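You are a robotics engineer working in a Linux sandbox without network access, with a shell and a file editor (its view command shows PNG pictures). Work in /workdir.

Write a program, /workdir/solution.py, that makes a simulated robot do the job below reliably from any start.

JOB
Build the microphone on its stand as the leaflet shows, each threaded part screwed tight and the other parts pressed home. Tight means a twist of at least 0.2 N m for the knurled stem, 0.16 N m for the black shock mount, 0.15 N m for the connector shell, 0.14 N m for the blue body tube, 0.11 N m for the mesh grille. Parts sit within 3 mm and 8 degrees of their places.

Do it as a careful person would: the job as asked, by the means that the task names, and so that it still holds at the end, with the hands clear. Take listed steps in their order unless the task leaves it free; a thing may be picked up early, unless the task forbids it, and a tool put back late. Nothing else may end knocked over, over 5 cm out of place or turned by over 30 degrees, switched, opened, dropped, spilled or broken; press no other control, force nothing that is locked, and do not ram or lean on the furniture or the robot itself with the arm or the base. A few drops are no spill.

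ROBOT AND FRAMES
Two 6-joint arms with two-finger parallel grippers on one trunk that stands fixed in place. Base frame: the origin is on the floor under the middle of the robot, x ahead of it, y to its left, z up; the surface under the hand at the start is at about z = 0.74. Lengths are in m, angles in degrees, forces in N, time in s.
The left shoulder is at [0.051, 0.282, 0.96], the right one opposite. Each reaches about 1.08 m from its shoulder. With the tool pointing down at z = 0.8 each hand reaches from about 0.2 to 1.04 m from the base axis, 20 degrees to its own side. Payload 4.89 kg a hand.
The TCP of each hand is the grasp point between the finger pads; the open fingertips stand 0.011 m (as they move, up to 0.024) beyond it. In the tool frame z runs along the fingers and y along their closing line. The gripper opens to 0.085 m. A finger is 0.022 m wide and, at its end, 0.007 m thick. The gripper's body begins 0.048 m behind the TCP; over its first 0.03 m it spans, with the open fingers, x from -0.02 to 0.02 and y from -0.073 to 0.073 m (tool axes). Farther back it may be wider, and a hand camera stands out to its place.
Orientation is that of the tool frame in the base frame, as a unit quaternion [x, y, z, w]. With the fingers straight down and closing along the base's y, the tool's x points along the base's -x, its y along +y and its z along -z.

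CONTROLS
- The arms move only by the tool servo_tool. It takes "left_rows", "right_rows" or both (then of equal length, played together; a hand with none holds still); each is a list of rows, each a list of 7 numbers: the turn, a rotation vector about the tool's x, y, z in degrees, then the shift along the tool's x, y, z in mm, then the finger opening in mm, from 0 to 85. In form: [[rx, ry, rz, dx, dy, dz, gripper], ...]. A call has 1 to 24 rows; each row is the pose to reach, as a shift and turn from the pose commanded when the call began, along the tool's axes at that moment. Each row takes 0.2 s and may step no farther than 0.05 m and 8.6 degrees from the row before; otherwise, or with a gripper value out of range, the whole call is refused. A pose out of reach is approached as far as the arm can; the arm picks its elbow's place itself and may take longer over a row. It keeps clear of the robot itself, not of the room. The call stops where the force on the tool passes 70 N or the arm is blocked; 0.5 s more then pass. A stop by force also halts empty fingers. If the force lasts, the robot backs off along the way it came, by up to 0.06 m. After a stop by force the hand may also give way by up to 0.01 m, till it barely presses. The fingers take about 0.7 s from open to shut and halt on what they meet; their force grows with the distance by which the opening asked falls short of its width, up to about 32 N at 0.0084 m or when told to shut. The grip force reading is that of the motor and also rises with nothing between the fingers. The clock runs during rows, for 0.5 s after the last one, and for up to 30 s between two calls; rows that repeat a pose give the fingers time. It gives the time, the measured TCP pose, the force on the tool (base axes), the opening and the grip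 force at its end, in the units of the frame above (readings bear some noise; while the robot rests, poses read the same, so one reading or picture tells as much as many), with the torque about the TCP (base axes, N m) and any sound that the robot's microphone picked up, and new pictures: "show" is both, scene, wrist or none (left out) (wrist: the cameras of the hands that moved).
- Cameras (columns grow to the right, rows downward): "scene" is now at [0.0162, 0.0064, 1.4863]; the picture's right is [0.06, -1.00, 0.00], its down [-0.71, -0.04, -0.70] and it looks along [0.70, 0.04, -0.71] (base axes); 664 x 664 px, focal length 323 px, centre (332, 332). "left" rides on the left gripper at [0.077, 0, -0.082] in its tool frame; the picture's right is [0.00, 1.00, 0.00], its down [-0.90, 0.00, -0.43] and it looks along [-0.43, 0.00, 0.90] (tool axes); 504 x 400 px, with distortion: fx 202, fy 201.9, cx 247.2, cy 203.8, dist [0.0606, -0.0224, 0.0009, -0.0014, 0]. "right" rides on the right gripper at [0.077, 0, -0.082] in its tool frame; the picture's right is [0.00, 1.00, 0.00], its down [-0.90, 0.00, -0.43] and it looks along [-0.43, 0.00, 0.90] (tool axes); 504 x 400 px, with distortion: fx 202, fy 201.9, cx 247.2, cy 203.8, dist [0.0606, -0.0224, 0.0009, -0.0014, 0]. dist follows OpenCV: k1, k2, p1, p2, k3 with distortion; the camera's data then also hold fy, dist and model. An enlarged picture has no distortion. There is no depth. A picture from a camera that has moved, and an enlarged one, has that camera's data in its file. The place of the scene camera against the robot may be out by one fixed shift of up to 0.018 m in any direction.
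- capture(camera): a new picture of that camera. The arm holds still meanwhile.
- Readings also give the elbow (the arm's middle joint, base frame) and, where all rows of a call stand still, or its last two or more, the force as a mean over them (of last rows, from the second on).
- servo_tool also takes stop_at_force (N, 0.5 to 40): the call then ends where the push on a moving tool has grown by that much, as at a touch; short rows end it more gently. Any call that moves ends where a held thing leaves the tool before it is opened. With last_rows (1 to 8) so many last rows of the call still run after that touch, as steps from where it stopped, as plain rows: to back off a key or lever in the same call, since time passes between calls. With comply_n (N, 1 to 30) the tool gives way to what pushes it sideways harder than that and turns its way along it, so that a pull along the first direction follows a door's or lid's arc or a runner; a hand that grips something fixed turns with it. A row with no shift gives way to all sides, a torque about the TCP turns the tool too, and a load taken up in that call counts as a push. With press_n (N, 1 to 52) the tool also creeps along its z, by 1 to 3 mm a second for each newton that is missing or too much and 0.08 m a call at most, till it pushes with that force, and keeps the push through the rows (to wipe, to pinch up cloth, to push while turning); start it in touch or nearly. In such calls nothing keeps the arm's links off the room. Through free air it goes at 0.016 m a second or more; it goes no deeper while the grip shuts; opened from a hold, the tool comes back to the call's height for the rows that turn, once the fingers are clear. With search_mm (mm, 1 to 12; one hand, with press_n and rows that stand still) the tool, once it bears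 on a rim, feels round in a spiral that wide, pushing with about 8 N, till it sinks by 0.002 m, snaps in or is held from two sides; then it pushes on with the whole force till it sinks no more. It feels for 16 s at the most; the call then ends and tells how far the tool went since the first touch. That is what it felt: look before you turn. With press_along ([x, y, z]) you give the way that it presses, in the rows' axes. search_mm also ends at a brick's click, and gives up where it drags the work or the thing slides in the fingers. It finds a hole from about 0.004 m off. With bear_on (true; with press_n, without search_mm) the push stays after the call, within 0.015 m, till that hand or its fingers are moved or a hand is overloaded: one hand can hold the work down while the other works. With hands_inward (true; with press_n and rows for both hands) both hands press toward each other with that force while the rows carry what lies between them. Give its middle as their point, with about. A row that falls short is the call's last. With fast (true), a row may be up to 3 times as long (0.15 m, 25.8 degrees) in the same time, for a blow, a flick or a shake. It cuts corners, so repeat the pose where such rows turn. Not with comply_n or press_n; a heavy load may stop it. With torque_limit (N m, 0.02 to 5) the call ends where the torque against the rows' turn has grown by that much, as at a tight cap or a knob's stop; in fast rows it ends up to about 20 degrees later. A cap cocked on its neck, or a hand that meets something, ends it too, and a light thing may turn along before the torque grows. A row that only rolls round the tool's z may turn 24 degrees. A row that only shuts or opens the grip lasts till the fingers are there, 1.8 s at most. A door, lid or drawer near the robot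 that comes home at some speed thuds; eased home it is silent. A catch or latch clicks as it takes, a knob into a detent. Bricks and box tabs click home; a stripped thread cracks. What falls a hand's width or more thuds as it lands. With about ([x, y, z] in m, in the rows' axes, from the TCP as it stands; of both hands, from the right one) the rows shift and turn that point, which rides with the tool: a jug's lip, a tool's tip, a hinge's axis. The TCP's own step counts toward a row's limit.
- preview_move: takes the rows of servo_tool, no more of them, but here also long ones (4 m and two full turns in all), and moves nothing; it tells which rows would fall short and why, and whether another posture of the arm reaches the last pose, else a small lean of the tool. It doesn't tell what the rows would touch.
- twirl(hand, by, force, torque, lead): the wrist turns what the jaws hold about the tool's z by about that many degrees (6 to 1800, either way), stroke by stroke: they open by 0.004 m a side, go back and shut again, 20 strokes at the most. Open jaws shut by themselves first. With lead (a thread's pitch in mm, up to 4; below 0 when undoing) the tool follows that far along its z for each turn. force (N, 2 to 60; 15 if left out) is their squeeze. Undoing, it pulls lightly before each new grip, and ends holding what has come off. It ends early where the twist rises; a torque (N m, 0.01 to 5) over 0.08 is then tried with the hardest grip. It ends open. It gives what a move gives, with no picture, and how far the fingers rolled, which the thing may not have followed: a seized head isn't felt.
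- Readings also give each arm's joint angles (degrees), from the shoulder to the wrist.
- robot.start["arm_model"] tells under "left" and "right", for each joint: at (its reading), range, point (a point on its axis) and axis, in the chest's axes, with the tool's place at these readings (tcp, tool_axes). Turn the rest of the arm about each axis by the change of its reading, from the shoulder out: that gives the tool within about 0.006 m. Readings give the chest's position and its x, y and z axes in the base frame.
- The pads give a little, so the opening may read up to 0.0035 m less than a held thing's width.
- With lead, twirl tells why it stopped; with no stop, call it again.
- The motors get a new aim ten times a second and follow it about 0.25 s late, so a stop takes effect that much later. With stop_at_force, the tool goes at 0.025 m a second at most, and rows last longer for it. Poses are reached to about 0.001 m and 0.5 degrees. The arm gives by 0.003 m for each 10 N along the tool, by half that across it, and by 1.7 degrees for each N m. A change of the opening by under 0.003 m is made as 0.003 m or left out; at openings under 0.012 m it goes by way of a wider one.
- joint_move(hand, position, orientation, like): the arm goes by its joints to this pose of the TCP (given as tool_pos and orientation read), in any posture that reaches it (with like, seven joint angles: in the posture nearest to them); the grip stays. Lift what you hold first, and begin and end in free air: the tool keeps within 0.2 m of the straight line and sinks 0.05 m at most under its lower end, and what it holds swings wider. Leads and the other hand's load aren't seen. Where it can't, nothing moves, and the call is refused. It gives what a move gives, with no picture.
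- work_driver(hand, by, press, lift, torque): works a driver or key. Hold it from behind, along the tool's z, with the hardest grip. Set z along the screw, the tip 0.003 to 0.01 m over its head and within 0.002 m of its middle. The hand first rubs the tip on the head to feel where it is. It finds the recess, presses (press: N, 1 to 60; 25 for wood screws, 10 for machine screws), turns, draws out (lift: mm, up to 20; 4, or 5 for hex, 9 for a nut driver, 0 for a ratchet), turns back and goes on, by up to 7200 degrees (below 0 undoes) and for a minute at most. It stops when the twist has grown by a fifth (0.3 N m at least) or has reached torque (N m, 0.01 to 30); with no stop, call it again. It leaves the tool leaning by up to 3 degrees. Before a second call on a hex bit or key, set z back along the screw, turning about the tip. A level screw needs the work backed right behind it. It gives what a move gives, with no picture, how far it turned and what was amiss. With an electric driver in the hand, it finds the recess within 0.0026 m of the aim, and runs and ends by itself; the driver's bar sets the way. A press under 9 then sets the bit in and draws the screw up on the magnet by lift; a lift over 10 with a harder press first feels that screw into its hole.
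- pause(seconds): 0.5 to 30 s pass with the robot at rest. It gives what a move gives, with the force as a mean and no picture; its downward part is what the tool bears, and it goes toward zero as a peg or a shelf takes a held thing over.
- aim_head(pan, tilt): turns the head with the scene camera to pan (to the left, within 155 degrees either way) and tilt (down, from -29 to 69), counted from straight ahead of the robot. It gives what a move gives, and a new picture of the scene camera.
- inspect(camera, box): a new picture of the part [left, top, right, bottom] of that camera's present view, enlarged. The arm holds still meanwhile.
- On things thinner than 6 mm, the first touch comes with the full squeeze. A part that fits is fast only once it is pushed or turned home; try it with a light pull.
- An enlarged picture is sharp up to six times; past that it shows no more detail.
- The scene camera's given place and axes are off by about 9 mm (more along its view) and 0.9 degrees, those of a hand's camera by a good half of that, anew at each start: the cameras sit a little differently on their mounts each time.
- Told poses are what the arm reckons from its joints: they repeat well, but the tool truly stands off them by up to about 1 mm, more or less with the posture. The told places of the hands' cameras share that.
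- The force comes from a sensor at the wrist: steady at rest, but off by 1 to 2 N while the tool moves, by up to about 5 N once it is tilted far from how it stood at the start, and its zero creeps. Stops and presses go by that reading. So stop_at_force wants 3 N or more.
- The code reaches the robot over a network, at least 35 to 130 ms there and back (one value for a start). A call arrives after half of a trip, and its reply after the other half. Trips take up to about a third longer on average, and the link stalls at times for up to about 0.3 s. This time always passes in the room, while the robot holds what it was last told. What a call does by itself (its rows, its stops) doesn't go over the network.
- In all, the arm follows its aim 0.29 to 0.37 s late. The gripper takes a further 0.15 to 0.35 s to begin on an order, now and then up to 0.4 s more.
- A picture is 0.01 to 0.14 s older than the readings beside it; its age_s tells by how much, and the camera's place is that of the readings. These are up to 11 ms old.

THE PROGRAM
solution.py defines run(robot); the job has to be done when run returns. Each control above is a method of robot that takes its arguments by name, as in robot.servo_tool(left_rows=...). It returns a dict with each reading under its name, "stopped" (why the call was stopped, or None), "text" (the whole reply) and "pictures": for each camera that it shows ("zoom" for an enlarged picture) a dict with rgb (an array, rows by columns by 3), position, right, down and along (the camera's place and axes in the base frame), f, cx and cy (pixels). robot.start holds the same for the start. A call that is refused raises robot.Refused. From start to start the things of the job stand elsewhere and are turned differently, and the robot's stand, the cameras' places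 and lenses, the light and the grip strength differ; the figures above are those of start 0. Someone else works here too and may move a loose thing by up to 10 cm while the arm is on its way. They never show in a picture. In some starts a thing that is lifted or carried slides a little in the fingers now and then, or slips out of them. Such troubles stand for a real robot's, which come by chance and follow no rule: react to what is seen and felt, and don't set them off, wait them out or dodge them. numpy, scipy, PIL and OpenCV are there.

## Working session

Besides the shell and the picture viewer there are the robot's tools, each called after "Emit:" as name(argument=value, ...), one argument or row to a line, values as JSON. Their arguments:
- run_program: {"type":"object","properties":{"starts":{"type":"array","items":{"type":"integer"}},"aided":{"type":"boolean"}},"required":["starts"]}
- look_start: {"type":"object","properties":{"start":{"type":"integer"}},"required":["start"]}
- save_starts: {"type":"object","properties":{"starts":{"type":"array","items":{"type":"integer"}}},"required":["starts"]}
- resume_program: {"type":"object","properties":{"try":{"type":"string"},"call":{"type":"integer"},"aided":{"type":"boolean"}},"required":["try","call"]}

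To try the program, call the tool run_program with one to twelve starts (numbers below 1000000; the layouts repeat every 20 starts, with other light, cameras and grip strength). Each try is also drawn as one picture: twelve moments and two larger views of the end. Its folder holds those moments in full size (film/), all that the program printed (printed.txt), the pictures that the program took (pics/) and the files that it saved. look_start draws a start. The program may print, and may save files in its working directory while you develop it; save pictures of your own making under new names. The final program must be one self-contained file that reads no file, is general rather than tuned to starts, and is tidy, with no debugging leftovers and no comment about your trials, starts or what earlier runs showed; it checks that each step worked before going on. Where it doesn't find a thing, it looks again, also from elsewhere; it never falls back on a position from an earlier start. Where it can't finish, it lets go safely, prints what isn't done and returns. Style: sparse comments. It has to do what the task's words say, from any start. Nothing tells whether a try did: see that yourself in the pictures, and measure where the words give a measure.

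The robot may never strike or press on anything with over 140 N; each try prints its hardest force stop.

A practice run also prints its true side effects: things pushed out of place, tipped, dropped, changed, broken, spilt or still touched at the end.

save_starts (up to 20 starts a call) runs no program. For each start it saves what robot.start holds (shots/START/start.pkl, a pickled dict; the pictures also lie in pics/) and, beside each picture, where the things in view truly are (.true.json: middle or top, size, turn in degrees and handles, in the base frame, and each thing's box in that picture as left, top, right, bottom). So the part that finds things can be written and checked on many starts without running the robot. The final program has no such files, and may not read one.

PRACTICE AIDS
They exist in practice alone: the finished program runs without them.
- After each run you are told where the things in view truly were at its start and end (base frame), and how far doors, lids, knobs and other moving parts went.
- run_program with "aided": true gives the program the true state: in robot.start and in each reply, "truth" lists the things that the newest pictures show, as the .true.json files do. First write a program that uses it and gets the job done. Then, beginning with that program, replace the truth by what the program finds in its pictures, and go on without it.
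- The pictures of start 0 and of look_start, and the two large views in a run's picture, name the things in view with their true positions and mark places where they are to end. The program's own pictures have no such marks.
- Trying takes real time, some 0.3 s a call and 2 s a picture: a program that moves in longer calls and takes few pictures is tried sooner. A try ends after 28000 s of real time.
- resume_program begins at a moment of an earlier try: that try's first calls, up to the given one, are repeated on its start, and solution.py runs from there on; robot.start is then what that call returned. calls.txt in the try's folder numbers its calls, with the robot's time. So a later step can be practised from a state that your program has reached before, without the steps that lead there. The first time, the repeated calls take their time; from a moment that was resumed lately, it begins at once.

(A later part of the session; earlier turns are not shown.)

```bash
cd /workdir; cat dev/exp.py; cat solution.py; cat dev/pr.sh dev/mont.py
```

```text
import sys,time,pickle; sys.path.insert(0,'/workdir/src')
from c_motion import *
np.set_printoptions(precision=4,suppress=True,linewidth=200)
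KEYS=dict(foot='foot',damper='damper',stem='stem',mount='mount',shell='shell',transformer='transformer',pcb='circuit',tube='tube',deck='deck',capsule='gold',grille='grille',pop='pop',board='work board',leaflet='leaflet')
def truth(r):
    return {k:t for k,v in KEYS.items() for t in r['truth'] if v in t['name']}
class TW:
    def __init__(s,robot): s.t=truth(robot.start)
    def ground(s,c): return 0.752
    def solids(s,ignore=()):
        out=[Solid(pose([-0.05,0,0.4]),[.27,.6,.4]),Solid(pose([-0.08,0,1.2]),[.12,.4])]
        for k,t in s.t.items():
            if k in ignore or k=='board': continue
            c=np.array(t['centre']); z=np.array(t['size']); R=turn(EZ,t['yaw'])
            if k=='pop': out+=[Solid(pose(c,R),[.012,.125]),Solid(pose(c+[0,0,.08],R@turn(EX,90)),[.045,.008])]
            elif k=='leaflet': out+=[Solid(pose(c,R@turn(EX,-36)),[.21,.012,.165])]
            elif k=='foot': out+=[Solid(pose(c-[0,0,.01]),[.082,.01]),Solid(pose(c),[.005,.021]),Solid(pose(c+R@[0,-.065,0],R),[.014,.009,.017])]
            elif t['tilt']<20: out+=[Solid(pose(c),[z[0]/2,z[2]/2])]
            else: out+=[Solid(pose(c),[np.hypot(z[0],z[2])/2,z[1]/2])]
        return out
def setup(robot):
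    W=TW(robot); L=Hand(robot,'left',W); R=Hand(robot,'right',W); L.other=R; R.other=L
    return W,L,R
def park(h): h.travel(pose([0.36,0.62*h.side,1.12],DOWN))
def log(s,tag=''):
    r=s.reply; h=s.name
    extra=[l[:260] for l in r['text'].split('\n') if not (l.startswith(('left_','right_','chest','head','t:')) or 'joints allow' in l)]
    print(f"{tag} t={r['t']} p={r[h+'_tool_pos']} F={r[h+'_force']} T={r[h+'_wrist_torque']} w={r[h+'_width']} f={r[h+'_finger_force']} j6={r[h+'_joint angles'][6]}",extra or '')
def tr(robot,W,*keys):
    d={}
    for c in ('scene','left','right'):
        d.update(truth(robot.capture(camera=c)))
        if all(k in d for k in keys): break
    W.t.update(d)
    for k in keys:
        t=d.get(k); print('   truth',k,t and (t['centre'],t['yaw'],t['tilt'],t['foot_top_z']))
    return d
def zoom(h,P,rad):
    q=apply(inv(h.pose@CAMERA),np.array([P]))[0]
    x,y=q[:2]/q[2]; r2=x*x+y*y; k=1+.0606*r2-.0224*r2*r2
    u=247.2+202*x*k; v=203.8+202*y*k; w=202*rad/q[2]
    return h.robot.inspect(camera=h.name,box=[int(x) for x in (max(0,u-w*1.26),max(0,v-w),min(504,u+w*1.26),min(400,v+w))])
def view(h,P,dist,az,elev,rolls=(0,180,90,-90),offs=(0,-15,-25)):
    d=-(turn(EZ,az)@turn(EY,-elev)@EX); c=[];cost=[]
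    for roll in rolls:
      for off in offs:
        x=unit(np.cross(d,EZ)); R=np.stack([-x,np.cross(d,-x),d],1)@turn(EZ,roll)@turn(EX,off)
        c.append(pose(np.array(P)-d*dist,R)@inv(CAMERA)); cost.append(abs(roll)*.01+abs(off)*.02)
    c=np.array(c); room=h.clearance(c)
    for i in np.argsort(cost):
        if room[i]>0.008 and h.route(c[i]) is not None:
            h.travel(c[i]); h.rest(); return True
    return False
def top_grasps(P,h,width,yaws=np.arange(-180,180,15.)):
    """tool poses with fingertips at height h of the part"""
    return P@pose([0,0,h+fingertip(width)],turn(EZ,yaws)@DOWN)
def choose(h,cands,opening,ignore,back=0.05,cost=None):
    room=np.minimum(h.clearance(cands,opening,ignore=ignore),h.clearance(cands@pose([0,0,-back]),opening,ignore=ignore))
    q=h.chain.inverse(cands)[0]
    c=np.abs(q[:,5])*1e-5-np.minimum(room,0.01)+(0 if cost is None else cost)
    i=np.argmin(c); print('  room',room[i]); assert room[i]>-0.002; return cands[i]
def pick(h,G,width,k,squeeze=0.009,extra=0.012):
    h.grip(width+extra); h.travel(G@pose([0,0,-0.05])); h.settle(G); h.grip(width-squeeze); log(h,'grip '+k)
    h.world.t.pop(k,None); h.line(shifted(h.aim,EZ*0.04))
def touch(h,T,f=4,step=0.002):
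    n=min(24,int(gap(h.aim,T)[0]/step)+1)
    return h.servo(between(h.aim,T,n),stop_at_force=f)
def stand_up(h,k,centre,head,width,length,hg,spot,d=0.006):
    a=turn(EZ,head)@EX; y=np.cross(EZ,a); P=pose(np.array(centre)-a*length/2,np.stack([np.cross(y,a),y,a],1))
    best=None
    for t in (45,55,35,62,28):
        for s in (1,-1):
            z=-EZ*np.cos(np.radians(t))-a*np.sin(np.radians(t))
            G=pose(pos(P)+a*hg-z*(fingertip(width)-d),np.stack([np.cross(s*y,z),s*y,z],1))
            r1=min(h.clearance(np.stack([G,G@pose([0,0,-.05])]),width+.012,ignore=(k,)))
            U=pose(spot,turn(EZ,np.arange(-180,180,15.)))@inv(P)@G
            r2=h.clearance(U,width+.012,ignore=(k,))-1e-6*np.abs(h.chain.inverse(U)[0][:,5]-h.chain.inverse(G)[0][5]); i=np.argmax(r2)
            if best is None or min(r1,r2[i],0.001)>best[0]: best=(min(r1,r2[i],0.001),G,U[i],t,s)
    print('stand',best[0],best[3:]); _,G,U=best[:3]
    pick(h,G,width,k); h.load=np.array([[*pos(inv(G)@P@pose([0,0,length/2])),np.hypot(width,length)/2]])
    h.travel(shifted(U,EZ*0.04)); h.line(shifted(U,EZ*.006)); touch(h,shifted(U,-EZ*.004),step=.001); log(h,'set down')
    h.grip(width+.012); h.load=np.zeros((0,4)); h.line(h.aim@pose([0,0,-.05]))
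def twist_probe(h,width,degs,step):
    h.grip(width-0.009); h.rest(); print('   tz0',h.read('wrist_torque')[2]); T=h.aim; out=[]
    for a in np.arange(step,degs+step/2,step):
        h.servo([T@pose(R=turn(EZ,a))]); h.rest(); out.append((float(a),float(h.read('wrist_torque')[2])))
    print('   probe',out); h.grip(width+.01)
def put(robot,h,k,F,hg,width,z_over,z_low,open_extra=0.012,off=(0,0,0),squeeze=0.009,yaws=np.arange(-180,180,15.)):
    W=h.world; d=tr(robot,W,k); c=np.array(W.t[k]['centre']); c[2]=.752
    G=choose(h,top_grasps(pose(c),hg,width,yaws),width+open_extra,(k,)); pick(h,G,width,k,squeeze,open_extra); tr(robot,W,k); W.t.pop(k,None)
    X=shifted(G,F-c+off); h.travel(shifted(X,EZ*(z_over+.03))); h.settle(shifted(X,EZ*z_over)); tr(robot,W,k); print('CALL',robot._n)
    touch(h,shifted(X,EZ*z_low),step=.001); log(h,'touch'); tr(robot,W,k)
def screw(robot,h,k,torque,lead=1.5,n=5):
    for i in range(n):
        h.reply=robot.twirl(hand=h.name,by=720,force=20,torque=torque,lead=lead); log(h,'twirl'); tr(robot,h.world,k,'foot'); h.aim=h.pose; h.opening=h.width
        if 'stopped:' in h.reply['text']: break
def resume(robot,start):
    robot.start['truth']=robot.capture(camera='scene')['truth']
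    s=pickle.load(open(f'/workdir/shots/{start}/start.pkl','rb'))
    if 'arm_model' not in robot.start: print('no arm model at resume'); robot.start['arm_model']=s['arm_model']
    W,L,R=setup(robot)
    for h in (L,R):
        if h.read('finger_force')>5: h.opening=max(0,h.width-h.read('finger_force')/32*.0084)
    return W,L,R
def scan(h,X,dirs,offs,depth,f=3):
    for d in dirs:
        out=[]
        for o in offs:
            T=shifted(X,d*o*MM); h.settle(T); p0=pos(h.pose)
            st=h.servo(between(h.aim,shifted(T,-EZ*depth),int(min(24,depth/0.0003))),stop_at_force=f); h.rest()
            p=pos(h.pose); out.append(f"{o:+.2f}: dxy=({(p[0]-pos(X)[0])/MM:+.1f},{(p[1]-pos(X)[1])/MM:+.1f}) dz={(p[2]-pos(X)[2])/MM:.1f} F={h.force} {'S' if st else ''}")
            h.aim=h.pose; h.line(shifted(h.aim,EZ*(pos(X)[2]-p[2])))
        print('\n'.join(out)); print()
def stair(robot,h,k,width,limits,sign=1):
    h.grip(width-.012); h.rest(); 
    for lim in limits:
        T=h.aim; j0=h.read('joint angles')[6]
        st=h.servo([T@pose(R=turn(EZ,sign*a)) for a in np.arange(1,25)*1.0],torque_limit=lim); tz=h.read('wrist_torque')[2]
        t=truth(robot.capture(camera='scene'))
        print(f"lim {lim} stopped={bool(st)} dj={h.read('joint angles')[6]-j0:.1f} tz={tz} yaw={t.get(k,{}).get('yaw')} z={t.get(k,{}).get('foot_top_z')} foot={t['foot']['yaw']} f={h.read('finger_force')}",[l for l in h.reply['text'].split('\n') if 'sound' in l or 'heard' in l])
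        h.grip(width+.008); h.aim=h.pose; h.servo([h.aim@pose(R=turn(EZ,-sign*abs(h.read('joint angles')[6]-j0)*s)) for s in (.33,.66,1)]); h.grip(width-.012)
def hop(h,X,sigma=.6,capture=.4,sunk=1.5,depth=4,tries=25):
    g=np.stack(np.meshgrid(*[np.arange(-3,3.01,.1)]*2,indexing='ij'),-1); belief=np.exp(-norm(g)**2/2/sigma**2)
    bias=np.zeros(2); rim=None
    for i in range(tries):
        sc=ndimage.gaussian_filter(belief,3); o=g.reshape(-1,2)[np.argmax(sc)]
        T=shifted(X,np.append(o-bias,1.5)*MM); up=shifted(h.aim,EZ*max(0,pos(T)[2]-pos(h.aim)[2]))
        h.servo([up,shifted(T,np.array([1.5,-1.5,1])*MM),T]); st=h.touch(-EZ*(1.5+depth)*MM); d=(pos(h.pose)-pos(X))/MM
        print('  hop',o.round(1),'landed',d.round(1),'S' if st else '',h.force)
        if d[2]<-sunk: return True
        bias+=(d[:2]-o)/(i+2); belief*=1-.9/(1+np.exp((norm(g-d[:2])-capture)/.05))
    return False
def presses(robot,h,k,fs,**kw):
    for f in fs:
        h.servo([h.aim]*6,press_n=f,**kw); log(h,f'press{f}'); tr(robot,h.world,k)
import sys; sys.path.insert(0,'/workdir/dev')
from exp import *
def run(robot):
    W,L,R=resume(robot,18)
    stair(robot,L,'stem',.026,[.1,.1,.15,.15,.2,.2],-1)
    stair(robot,L,'stem',.026,[.1,.1,.15,.15,.2,.2,.25,.25,.3,.3,.4,.4,.5,.5,.6,.6,.8,.8,1.0,1.0])
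#!/bin/bash
sed 's/the commanded pose[^"]*//; s/the force on the tool changed by as much as was asked/TOUCH/' /workdir/runs/$1*/printed.txt
import sys,glob
from PIL import Image, ImageDraw
def mont(files,cols,out,size=None,gamma=1.0):
    ims=[Image.open(f).convert('RGB') for f in files]
    w,h=size or (max(i.width for i in ims),max(i.height for i in ims))
    rows=(len(ims)+cols-1)//cols
    W=Image.new('RGB',(cols*w,rows*h))
    for k,(im,f) in enumerate(zip(ims,files)):
        if size:
            s=min(w/im.width,h/im.height); im=im.resize((int(im.width*s),int(im.height*s)),Image.LANCZOS)
        if gamma!=1: im=im.point([int(255*(i/255)**gamma) for i in range(256)]*3)
        ImageDraw.Draw(im).text((2,2),f.split('/')[-1],fill=(255,255,0))
        W.paste(im,((k%cols)*w,(k//cols)*h))
    W.save(out)
if __name__=='__main__':
    import argparse
    a=argparse.ArgumentParser(); a.add_argument('files',nargs='+'); a.add_argument('-c',type=int,default=3); a.add_argument('-o',default='/tmp/m.png'); a.add_argument('-s',type=int,nargs=2); a.add_argument('-g',type=float,default=1.0)
    a=a.parse_args(); mont(a.files,a.c,a.o,a.s,a.g)
```

```bash
cd /workdir; ls runs; ls runs/006_start18/pics runs/003_start0/pics runs/001_start0/pics | grep png | tr '\n' ' '; ls shots/0 shots/0/pics; cat shots/0/pics/*scene*.true.json | head -c 2500
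```

```text
001_start0
003_start0
004_start0
005_start12
006_start18
007_start18
008_start18
009_start18
010_start18
011_start18
012_start18
013_start18
013_start3
014_start18
015_start18
000_left.png 000_right.png 000_scene.png 001_zoom.png 002_zoom.png 003_zoom.png 004_zoom.png 005_zoom.png 006_zoom.png 007_zoom.png 008_zoom.png 000_left.png 000_right.png 000_scene.png 003_left.png 003_scene.png 004_zoom.png 005_zoom.png 006_zoom.png 007_zoom.png 008_zoom.png 009_zoom.png 010_zoom.png 011_zoom.png 012_zoom.png 013_zoom.png 014_zoom.png 015_zoom.png 016_zoom.png 017_zoom.png 018_zoom.png 023_zoom.png 027_zoom.png 032_zoom.png 037_zoom.png 042_zoom.png 046_zoom.png 051_zoom.png 000_left.png 000_right.png 000_scene.png 004_scene.png 009_zoom.png 012_zoom.png 016_zoom.png 021_zoom.png 025_zoom.png 028_zoom.png 032_zoom.png 036_zoom.png 039_zoom.png 046_zoom.png 049_zoom.png 053_zoom.png 061_zoom.png 069_zoom.png 073_zoom.png 078_zoom.png 083_zoom.png 091_zoom.png 096_zoom.png 101_zoom.png 105_zoom.png 110_zoom.png 116_zoom.png 119_zoom.png 125_zoom.png 133_zoom.png 137_zoom.png 142_zoom.png 145_zoom.png 148_zoom.png 154_left.png shots/0:
pics
start.pkl

shots/0/pics:
000_left.json
000_left.png
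000_left.true.json
000_right.json
000_right.png
000_right.true.json
000_scene.json
000_scene.png
000_scene.true.json
{"time_s": 0.0, "things": [{"name": "heavy round stand foot", "centre": [0.625, 0.012, 0.772], "size": [0.164, 0.164, 0.041], "yaw": -5.0, "tilt": 0, "foot_top_z": [0.752, 0.793], "box": [309, 333, 365, 378]}, {"name": "red rubber damper", "centre": [0.658, 0.169, 0.757], "size": [0.042, 0.042, 0.01], "yaw": -4.0, "tilt": 0, "foot_top_z": [0.752, 0.762], "box": [279, 339, 293, 351]}, {"name": "knurled stem", "centre": [0.477, 0.186, 0.765], "size": [0.026, 0.026, 0.038], "yaw": -162.0, "tilt": 90, "foot_top_z": [0.752, 0.778], "box": [261, 386, 277, 398]}, {"name": "black shock mount", "centre": [0.491, 0.304, 0.767], "size": [0.092, 0.091, 0.031], "yaw": -135.0, "tilt": 0, "foot_top_z": [0.752, 0.783], "box": [209, 373, 243, 401]}, {"name": "connector shell", "centre": [0.609, 0.305, 0.774], "size": [0.048, 0.048, 0.044], "yaw": 60.0, "tilt": 0, "foot_top_z": [0.752, 0.796], "box": [228, 343, 246, 362]}, {"name": "copper output transformer", "centre": [0.721, 0.213, 0.764], "size": [0.034, 0.034, 0.025], "yaw": -10.0, "tilt": 0, "foot_top_z": [0.752, 0.777], "box": [270, 323, 281, 334]}, {"name": "green circuit board", "centre": [0.451, 0.027, 0.757], "size": [0.03, 0.011, 0.049], "yaw": -91.0, "tilt": 92, "foot_top_z": [0.751, 0.763], "box": [322, 396, 335, 415]}, {"name": "blue body tube", "centre": [0.461, -0.206, 0.776], "size": [0.048, 0.048, 0.087], "yaw": 32.0, "tilt": 90, "foot_top_z": [0.752, 0.8], "box": [406, 384, 437, 424]}, {"name": "cream capsule deck", "centre": [0.678, -0.317, 0.766], "size": [0.044, 0.044, 0.028], "yaw": -129.0, "tilt": 0, "foot_top_z": [0.752, 0.78]}, {"name": "gold microphone capsule", "centre": [0.47, -0.3, 0.758], "size":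 [0.032, 0.014, 0.042], "yaw": 160.0, "tilt": 95, "foot_top_z": [0.749, 0.767], "box": [447, 399, 465, 411]}, {"name": "mesh grille", "centre": [0.546, -0.158, 0.777], "size": [0.051, 0.051, 0.072], "yaw": 49.0, "tilt": 91, "foot_top_z": [0.751, 0.803], "box": [382, 360, 415, 390]}, {"name": "pop screen", "centre": [0.521, -0.261, 0.878], "size": [0.088, 0.014, 0.248], "yaw": -91.0, "tilt": 0, "foot_top_z": [0.754, 1.002], "box": [433, 321, 479, 388]}, {"name": "microphone work board", "centre": [0.718, 0.035, 0.754], "size": [0.8, 0.53, 0.028], "yaw": -91.0, "tilt": 0, "foot_top_z": [0.74, 0.768], "box": [174, 280, 480, 419]}, {"name": "microphone leaflet", "centre": [0.88, 0.031, 0.885], "size": [0.42, 0.193, 0.265], "yaw": -91.0, "tilt": 0, "foot_top_z": [0.752, 1.017], "box": [269, 220, 406, 322]}
```

View /workdir/start0/pics/000_scene.png

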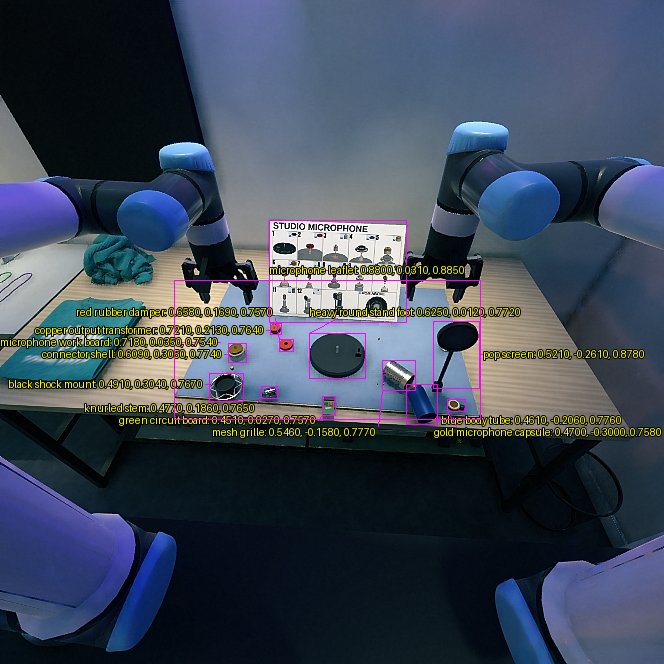

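```bash
cd /workdir; python dev/mont.py $(ls runs/006_start18/pics/*zoom.png | head -15) -c 4 -g 0.8 -o /tmp/m1.png; python dev/mont.py $(ls runs/006_start18/pics/*zoom.png | tail -15) -c 4 -g 0.8 -o /tmp/m2.png;  python dev/mont.py $(ls runs/001_start0/pics/*zoom.png) -c 3 -g 0.8 -o /tmp/m3.png
```

```text
(no output)
```

View /tmp/m1.png

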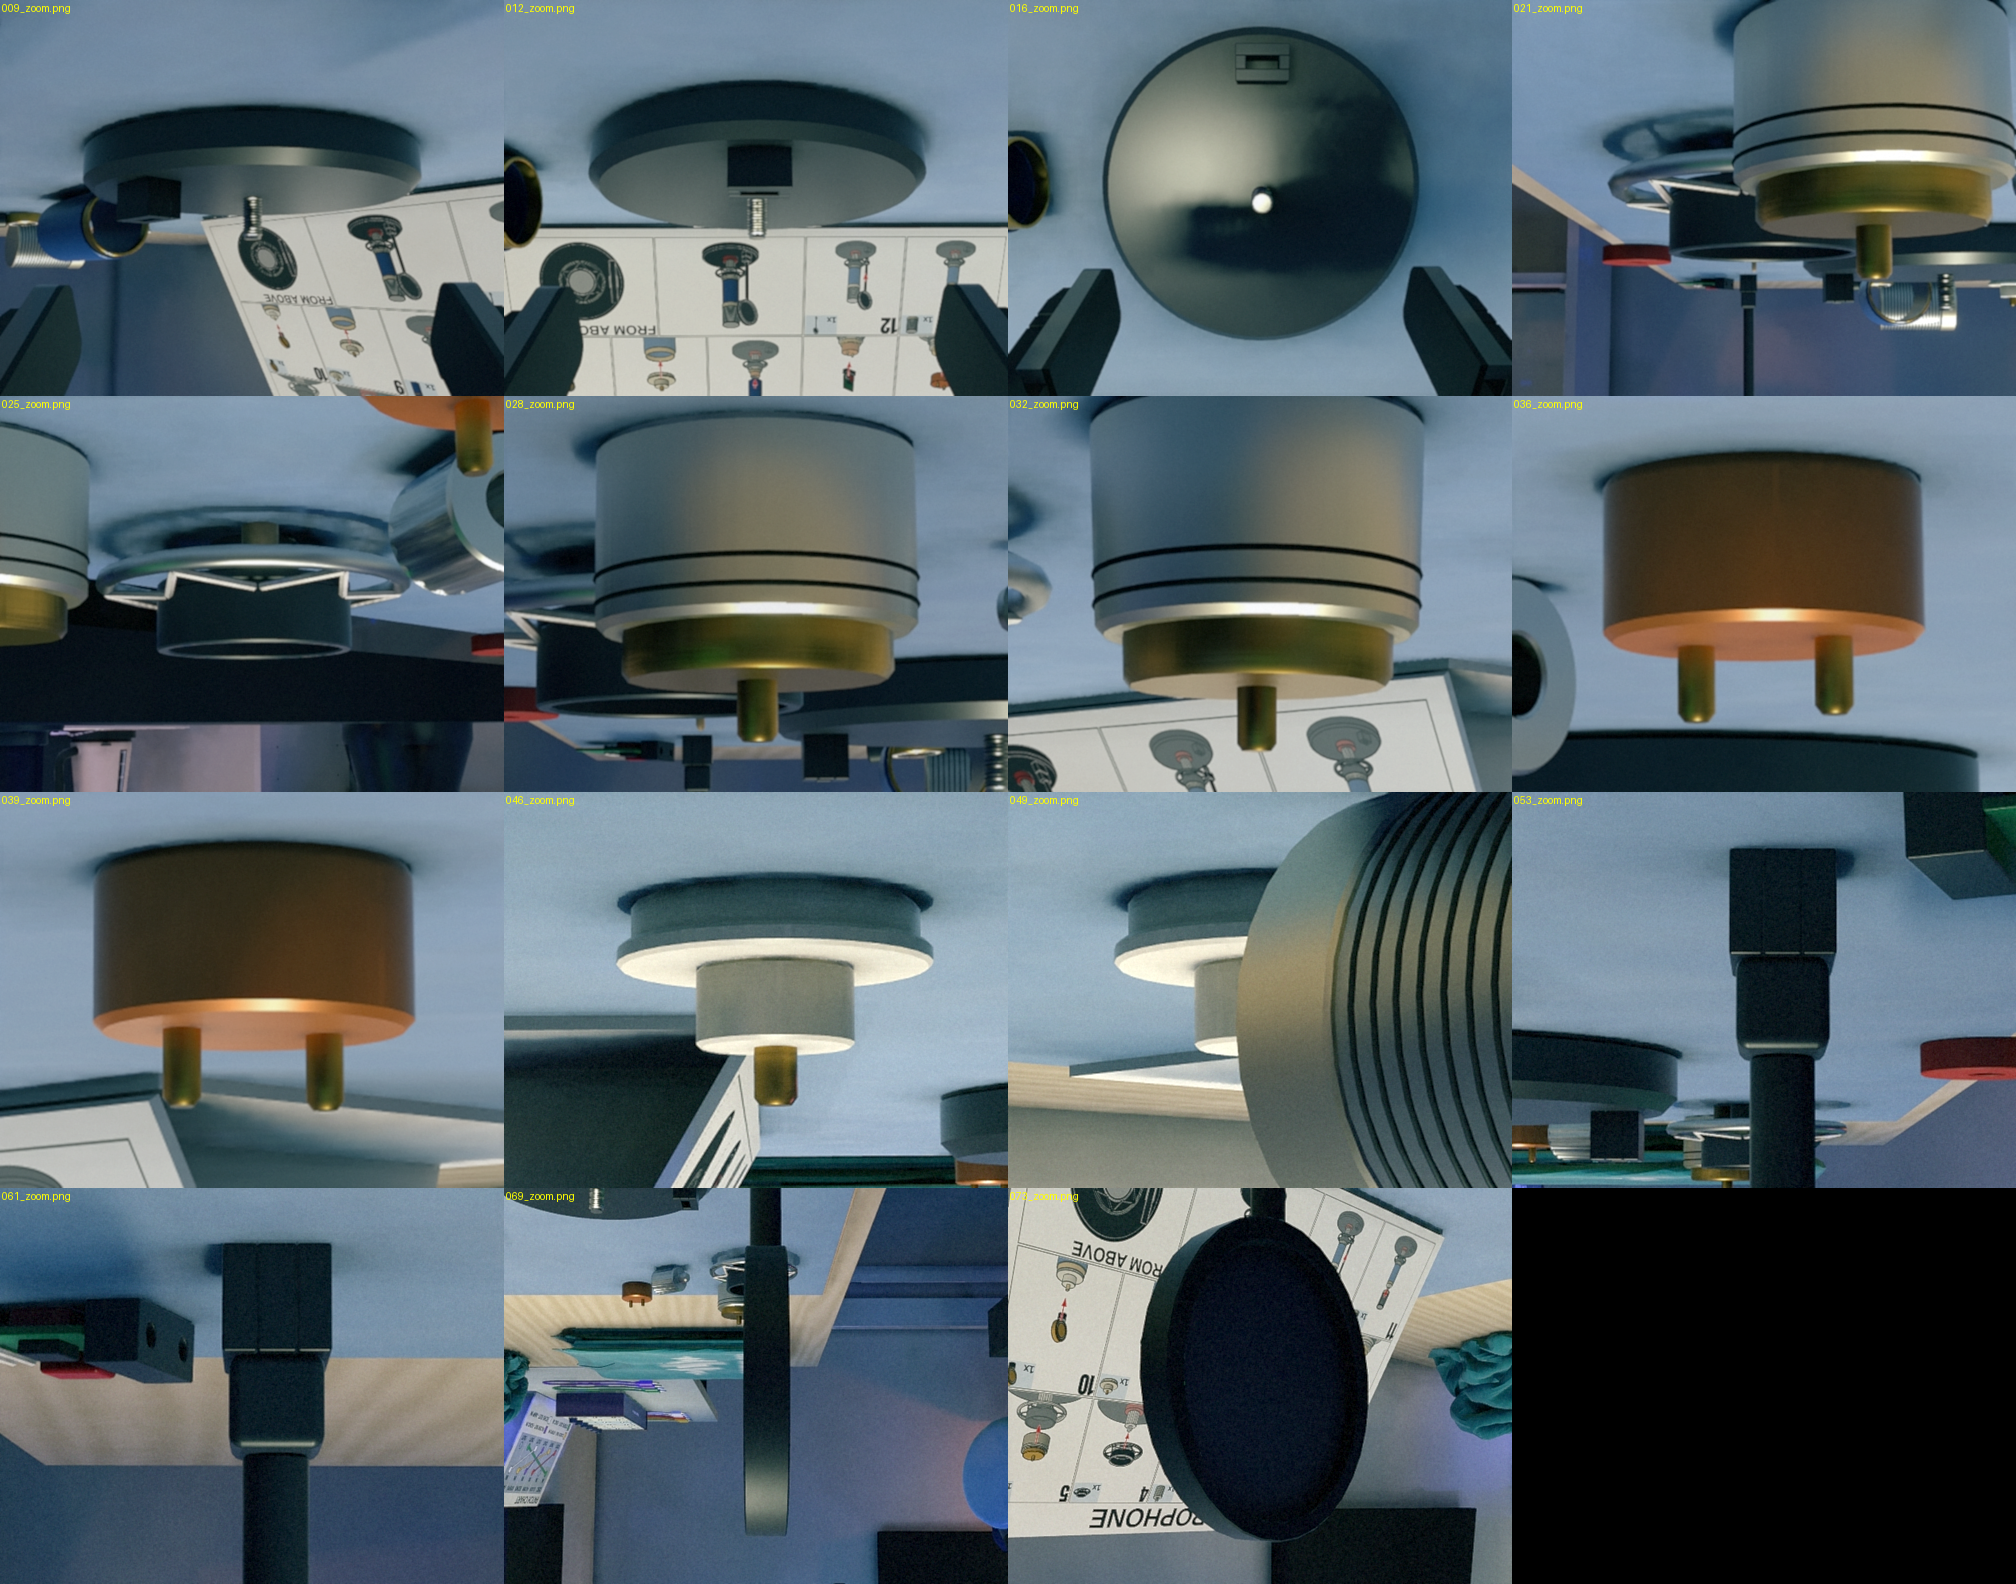

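View /tmp/m2.png

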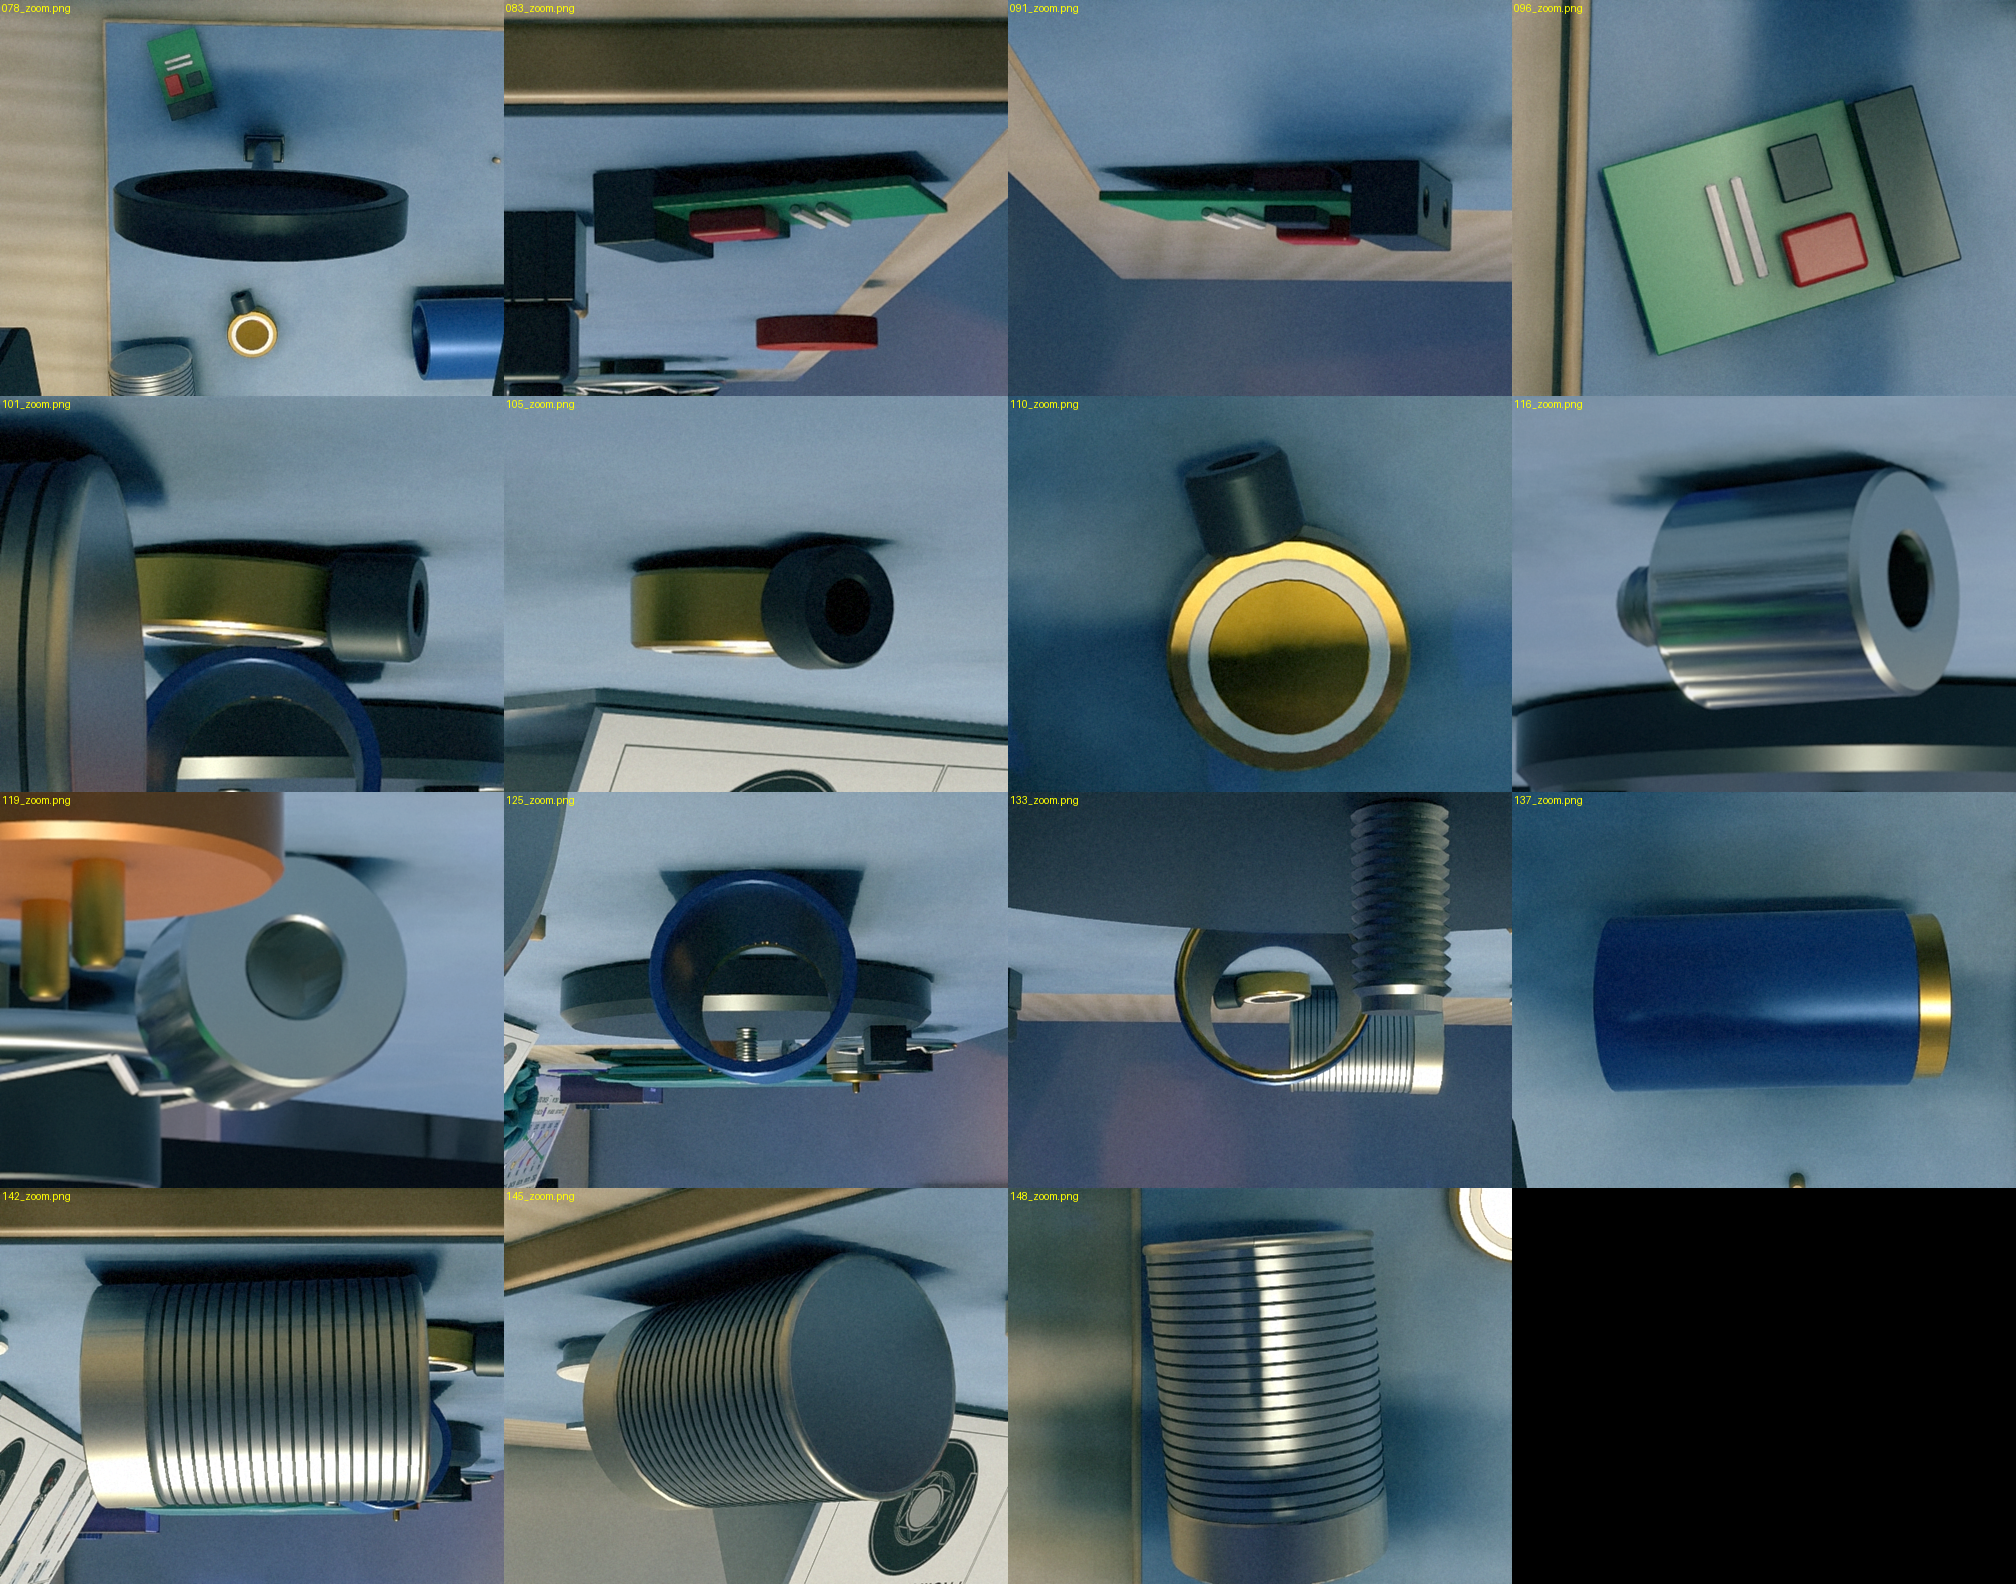

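View /tmp/m3.png

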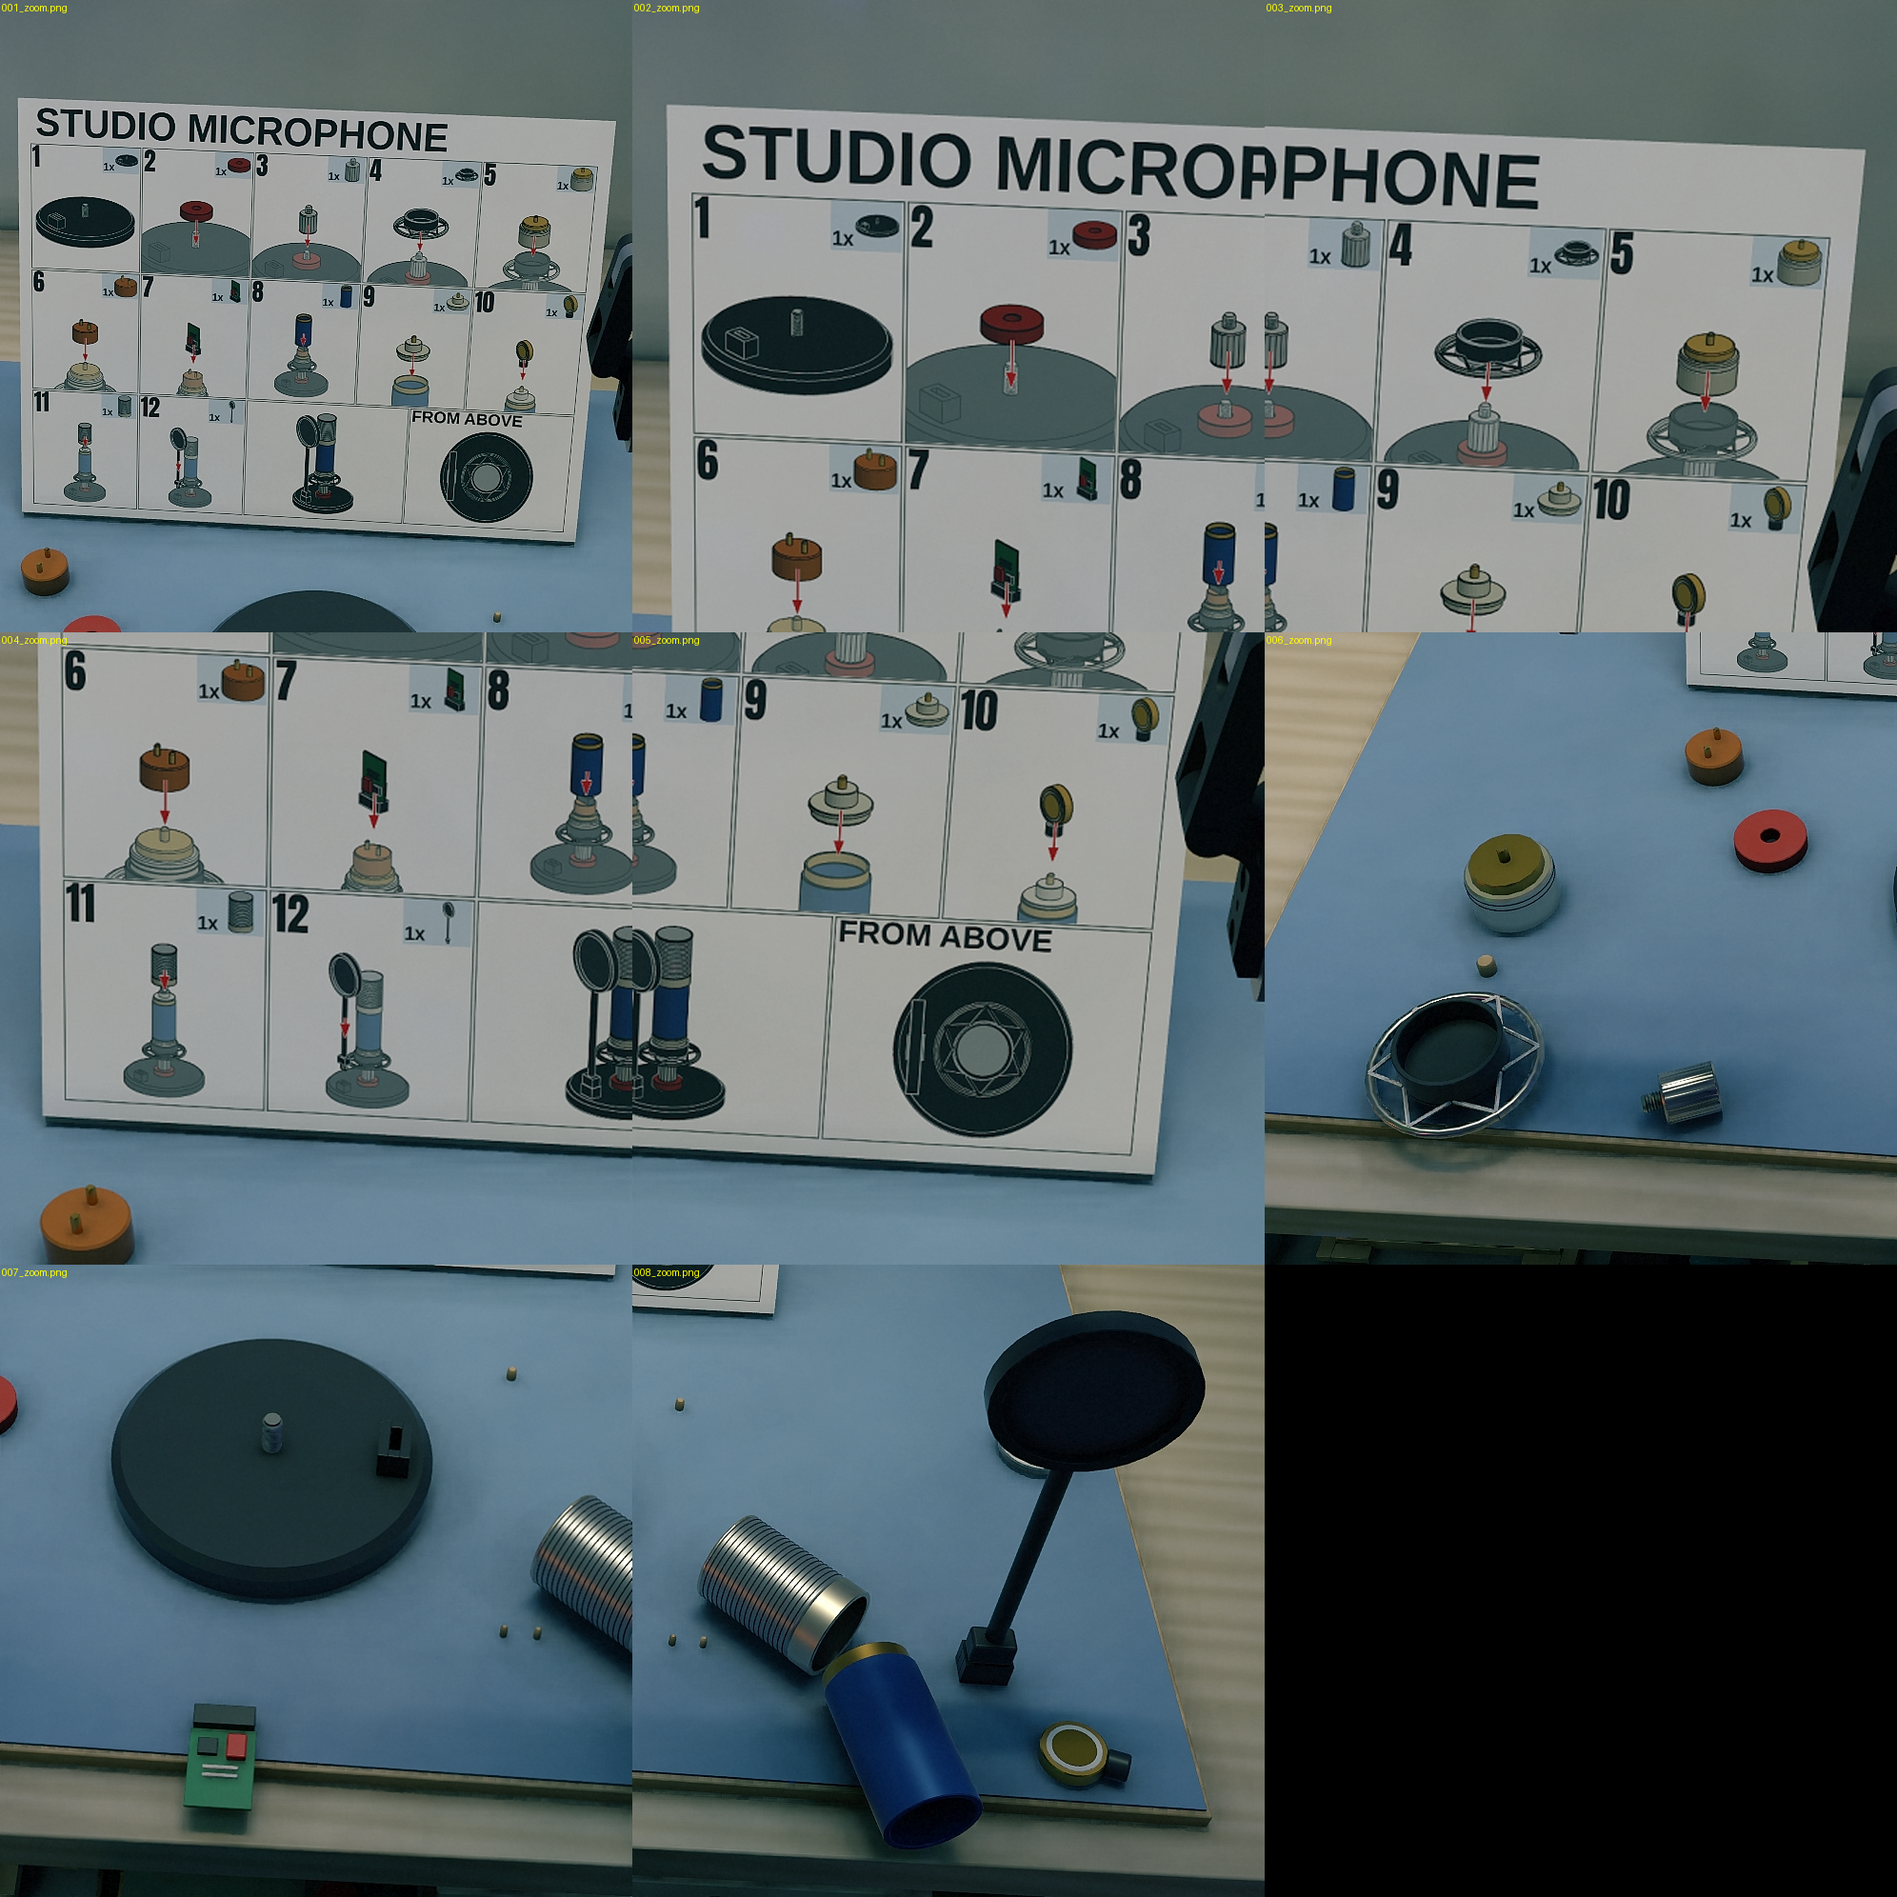

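```bash
cd /workdir; python - <<'E'
import json
for t in json.load(open('shots/18/pics/000_scene.true.json'))['things']: print(t['name'],t['centre'],t['size'],t['yaw'],t['tilt'],t['foot_top_z'])
E
dev/pr.sh 014 | tail -22 | cut -c1-250; tail -5 runs/014_start18/calls.txt | cut -c1-200
```

```text
heavy round stand foot [0.584, -0.002, 0.772] [0.164, 0.164, 0.041] -90.0 0 [0.752, 0.793]
red rubber damper [0.401, -0.035, 0.757] [0.042, 0.042, 0.01] 9.0 0 [0.752, 0.762]
knurled stem [0.562, 0.279, 0.765] [0.026, 0.026, 0.038] -149.0 90 [0.752, 0.778]
black shock mount [0.478, 0.254, 0.767] [0.092, 0.091, 0.031] -167.0 0 [0.752, 0.783]
connector shell [0.496, 0.352, 0.774] [0.048, 0.048, 0.044] 5.0 0 [0.752, 0.796]
copper output transformer [0.61, 0.348, 0.764] [0.034, 0.034, 0.025] 25.0 0 [0.752, 0.777]
green circuit board [0.425, -0.35, 0.757] [0.03, 0.011, 0.049] -72.0 92 [0.751, 0.763]
blue body tube [0.578, -0.161, 0.776] [0.048, 0.048, 0.087] 96.0 90 [0.752, 0.8]
cream capsule deck [0.719, -0.333, 0.766] [0.044, 0.044, 0.028] -37.0 0 [0.752, 0.78]
gold microphone capsule [0.58, -0.308, 0.758] [0.032, 0.014, 0.042] 107.0 95 [0.749, 0.767]
mesh grille [0.632, -0.365, 0.777] [0.051, 0.051, 0.072] -175.0 91 [0.751, 0.803]
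pop screen [0.467, -0.301, 0.878] [0.088, 0.014, 0.248] -90.0 0 [0.754, 1.002]
microphone work board [0.659, -0.002, 0.754] [0.8, 0.53, 0.028] -90.0 0 [0.74, 0.768]
microphone leaflet [0.82, -0.003, 0.885] [0.42, 0.193, 0.265] -90.0 0 [0.752, 1.017]
[ 0.1 -0.1 -3.5] True [-0.9 -0.5 -0.6]
[-0.2  0.2 -3.8] True [-0.7  0.7  0.4]
[-0.2  0.4 -4. ] False [-0.1  0.8  1. ]
[-0.2  0.4 -4.2] False [-0.5 -1.1  1.3]
[-0.5  0.8 -3.7] True [ 0.3 -2.7  0.5]
[-0.3  1.2 -3.8] True [-0.8  0.1  0. ]
[-0.4  1.1 -4. ] True [-0.4 -0.6  0.7]
  hop [0. 0.] landed [-0.3  0.1 -3.9]  [-1.4  1.5  0.1]
in t=682.9 p=[0.5837, -0.0016, 0.8931] F=[-1.0, 0.2, -0.6] T=[0.07, -0.15, 0.02] w=0.034 f=31.4 j6=-62.7 ["stopped in row 2 (left hand): TOUCH; "]
press5 t=684.7 p=[0.5834, -0.0017, 0.8911] F=[-1.3, 0.7, 4.2] T=[0.05, -0.06, 0.0] w=0.034 f=32.2 j6=-62.8 
   truth transformer ([0.584, -0.002, 0.879], -90.0, 2, [0.866, 0.892])
press8 t=686.6 p=[0.5837, -0.0016, 0.8902] F=[-2.3, 1.4, 8.5] T=[0.08, -0.01, 0.01] w=0.034 f=31.4 j6=-62.8 
   truth transformer ([0.584, -0.002, 0.879], -90.0, 2, [0.866, 0.892])
press12 t=688.5 p=[0.584, -0.0016, 0.8886] F=[-3.7, 2.0, 12.1] T=[0.11, -0.03, 0.01] w=0.034 f=32.0 j6=-62.8 
   truth transformer ([0.584, -0.002, 0.877], -90.0, 2, [0.864, 0.89])
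press16 t=690.4 p=[0.5837, -0.0016, 0.8844] F=[-2.5, 2.0, 7.3] T=[0.02, -0.03, 0.02] w=0.034 f=32.0 j6=-62.8 ['heard: snap']
   truth transformer ([0.584, -0.002, 0.873], -90.0, 1, [0.86, 0.886])
press20 t=692.2 p=[0.5838, -0.0016, 0.8835] F=[-4.1, 3.9, 19.3] T=[-0.01, 0.17, 0.01] w=0.034 f=31.6 j6=-62.8 
   truth transformer ([0.584, -0.002, 0.873], -90.0, 0, [0.86, 0.885])
press30 t=694.1 p=[0.5838, -0.0016, 0.8834] F=[-6.4, 5.1, 29.6] T=[0.05, 0.21, 0.01] w=0.034 f=31.5 j6=-62.8 
   truth transformer ([0.584, -0.002, 0.873], -90.0, 0, [0.86, 0.885])
   truth transformer ([0.584, -0.002, 0.873], -90.0, 0, [0.86, 0.885])
280 694.1 s servo_tool
281 694.2 s capture
282 696.1 s servo_tool
283 697.5 s servo_tool
284 697.5 s capture
```

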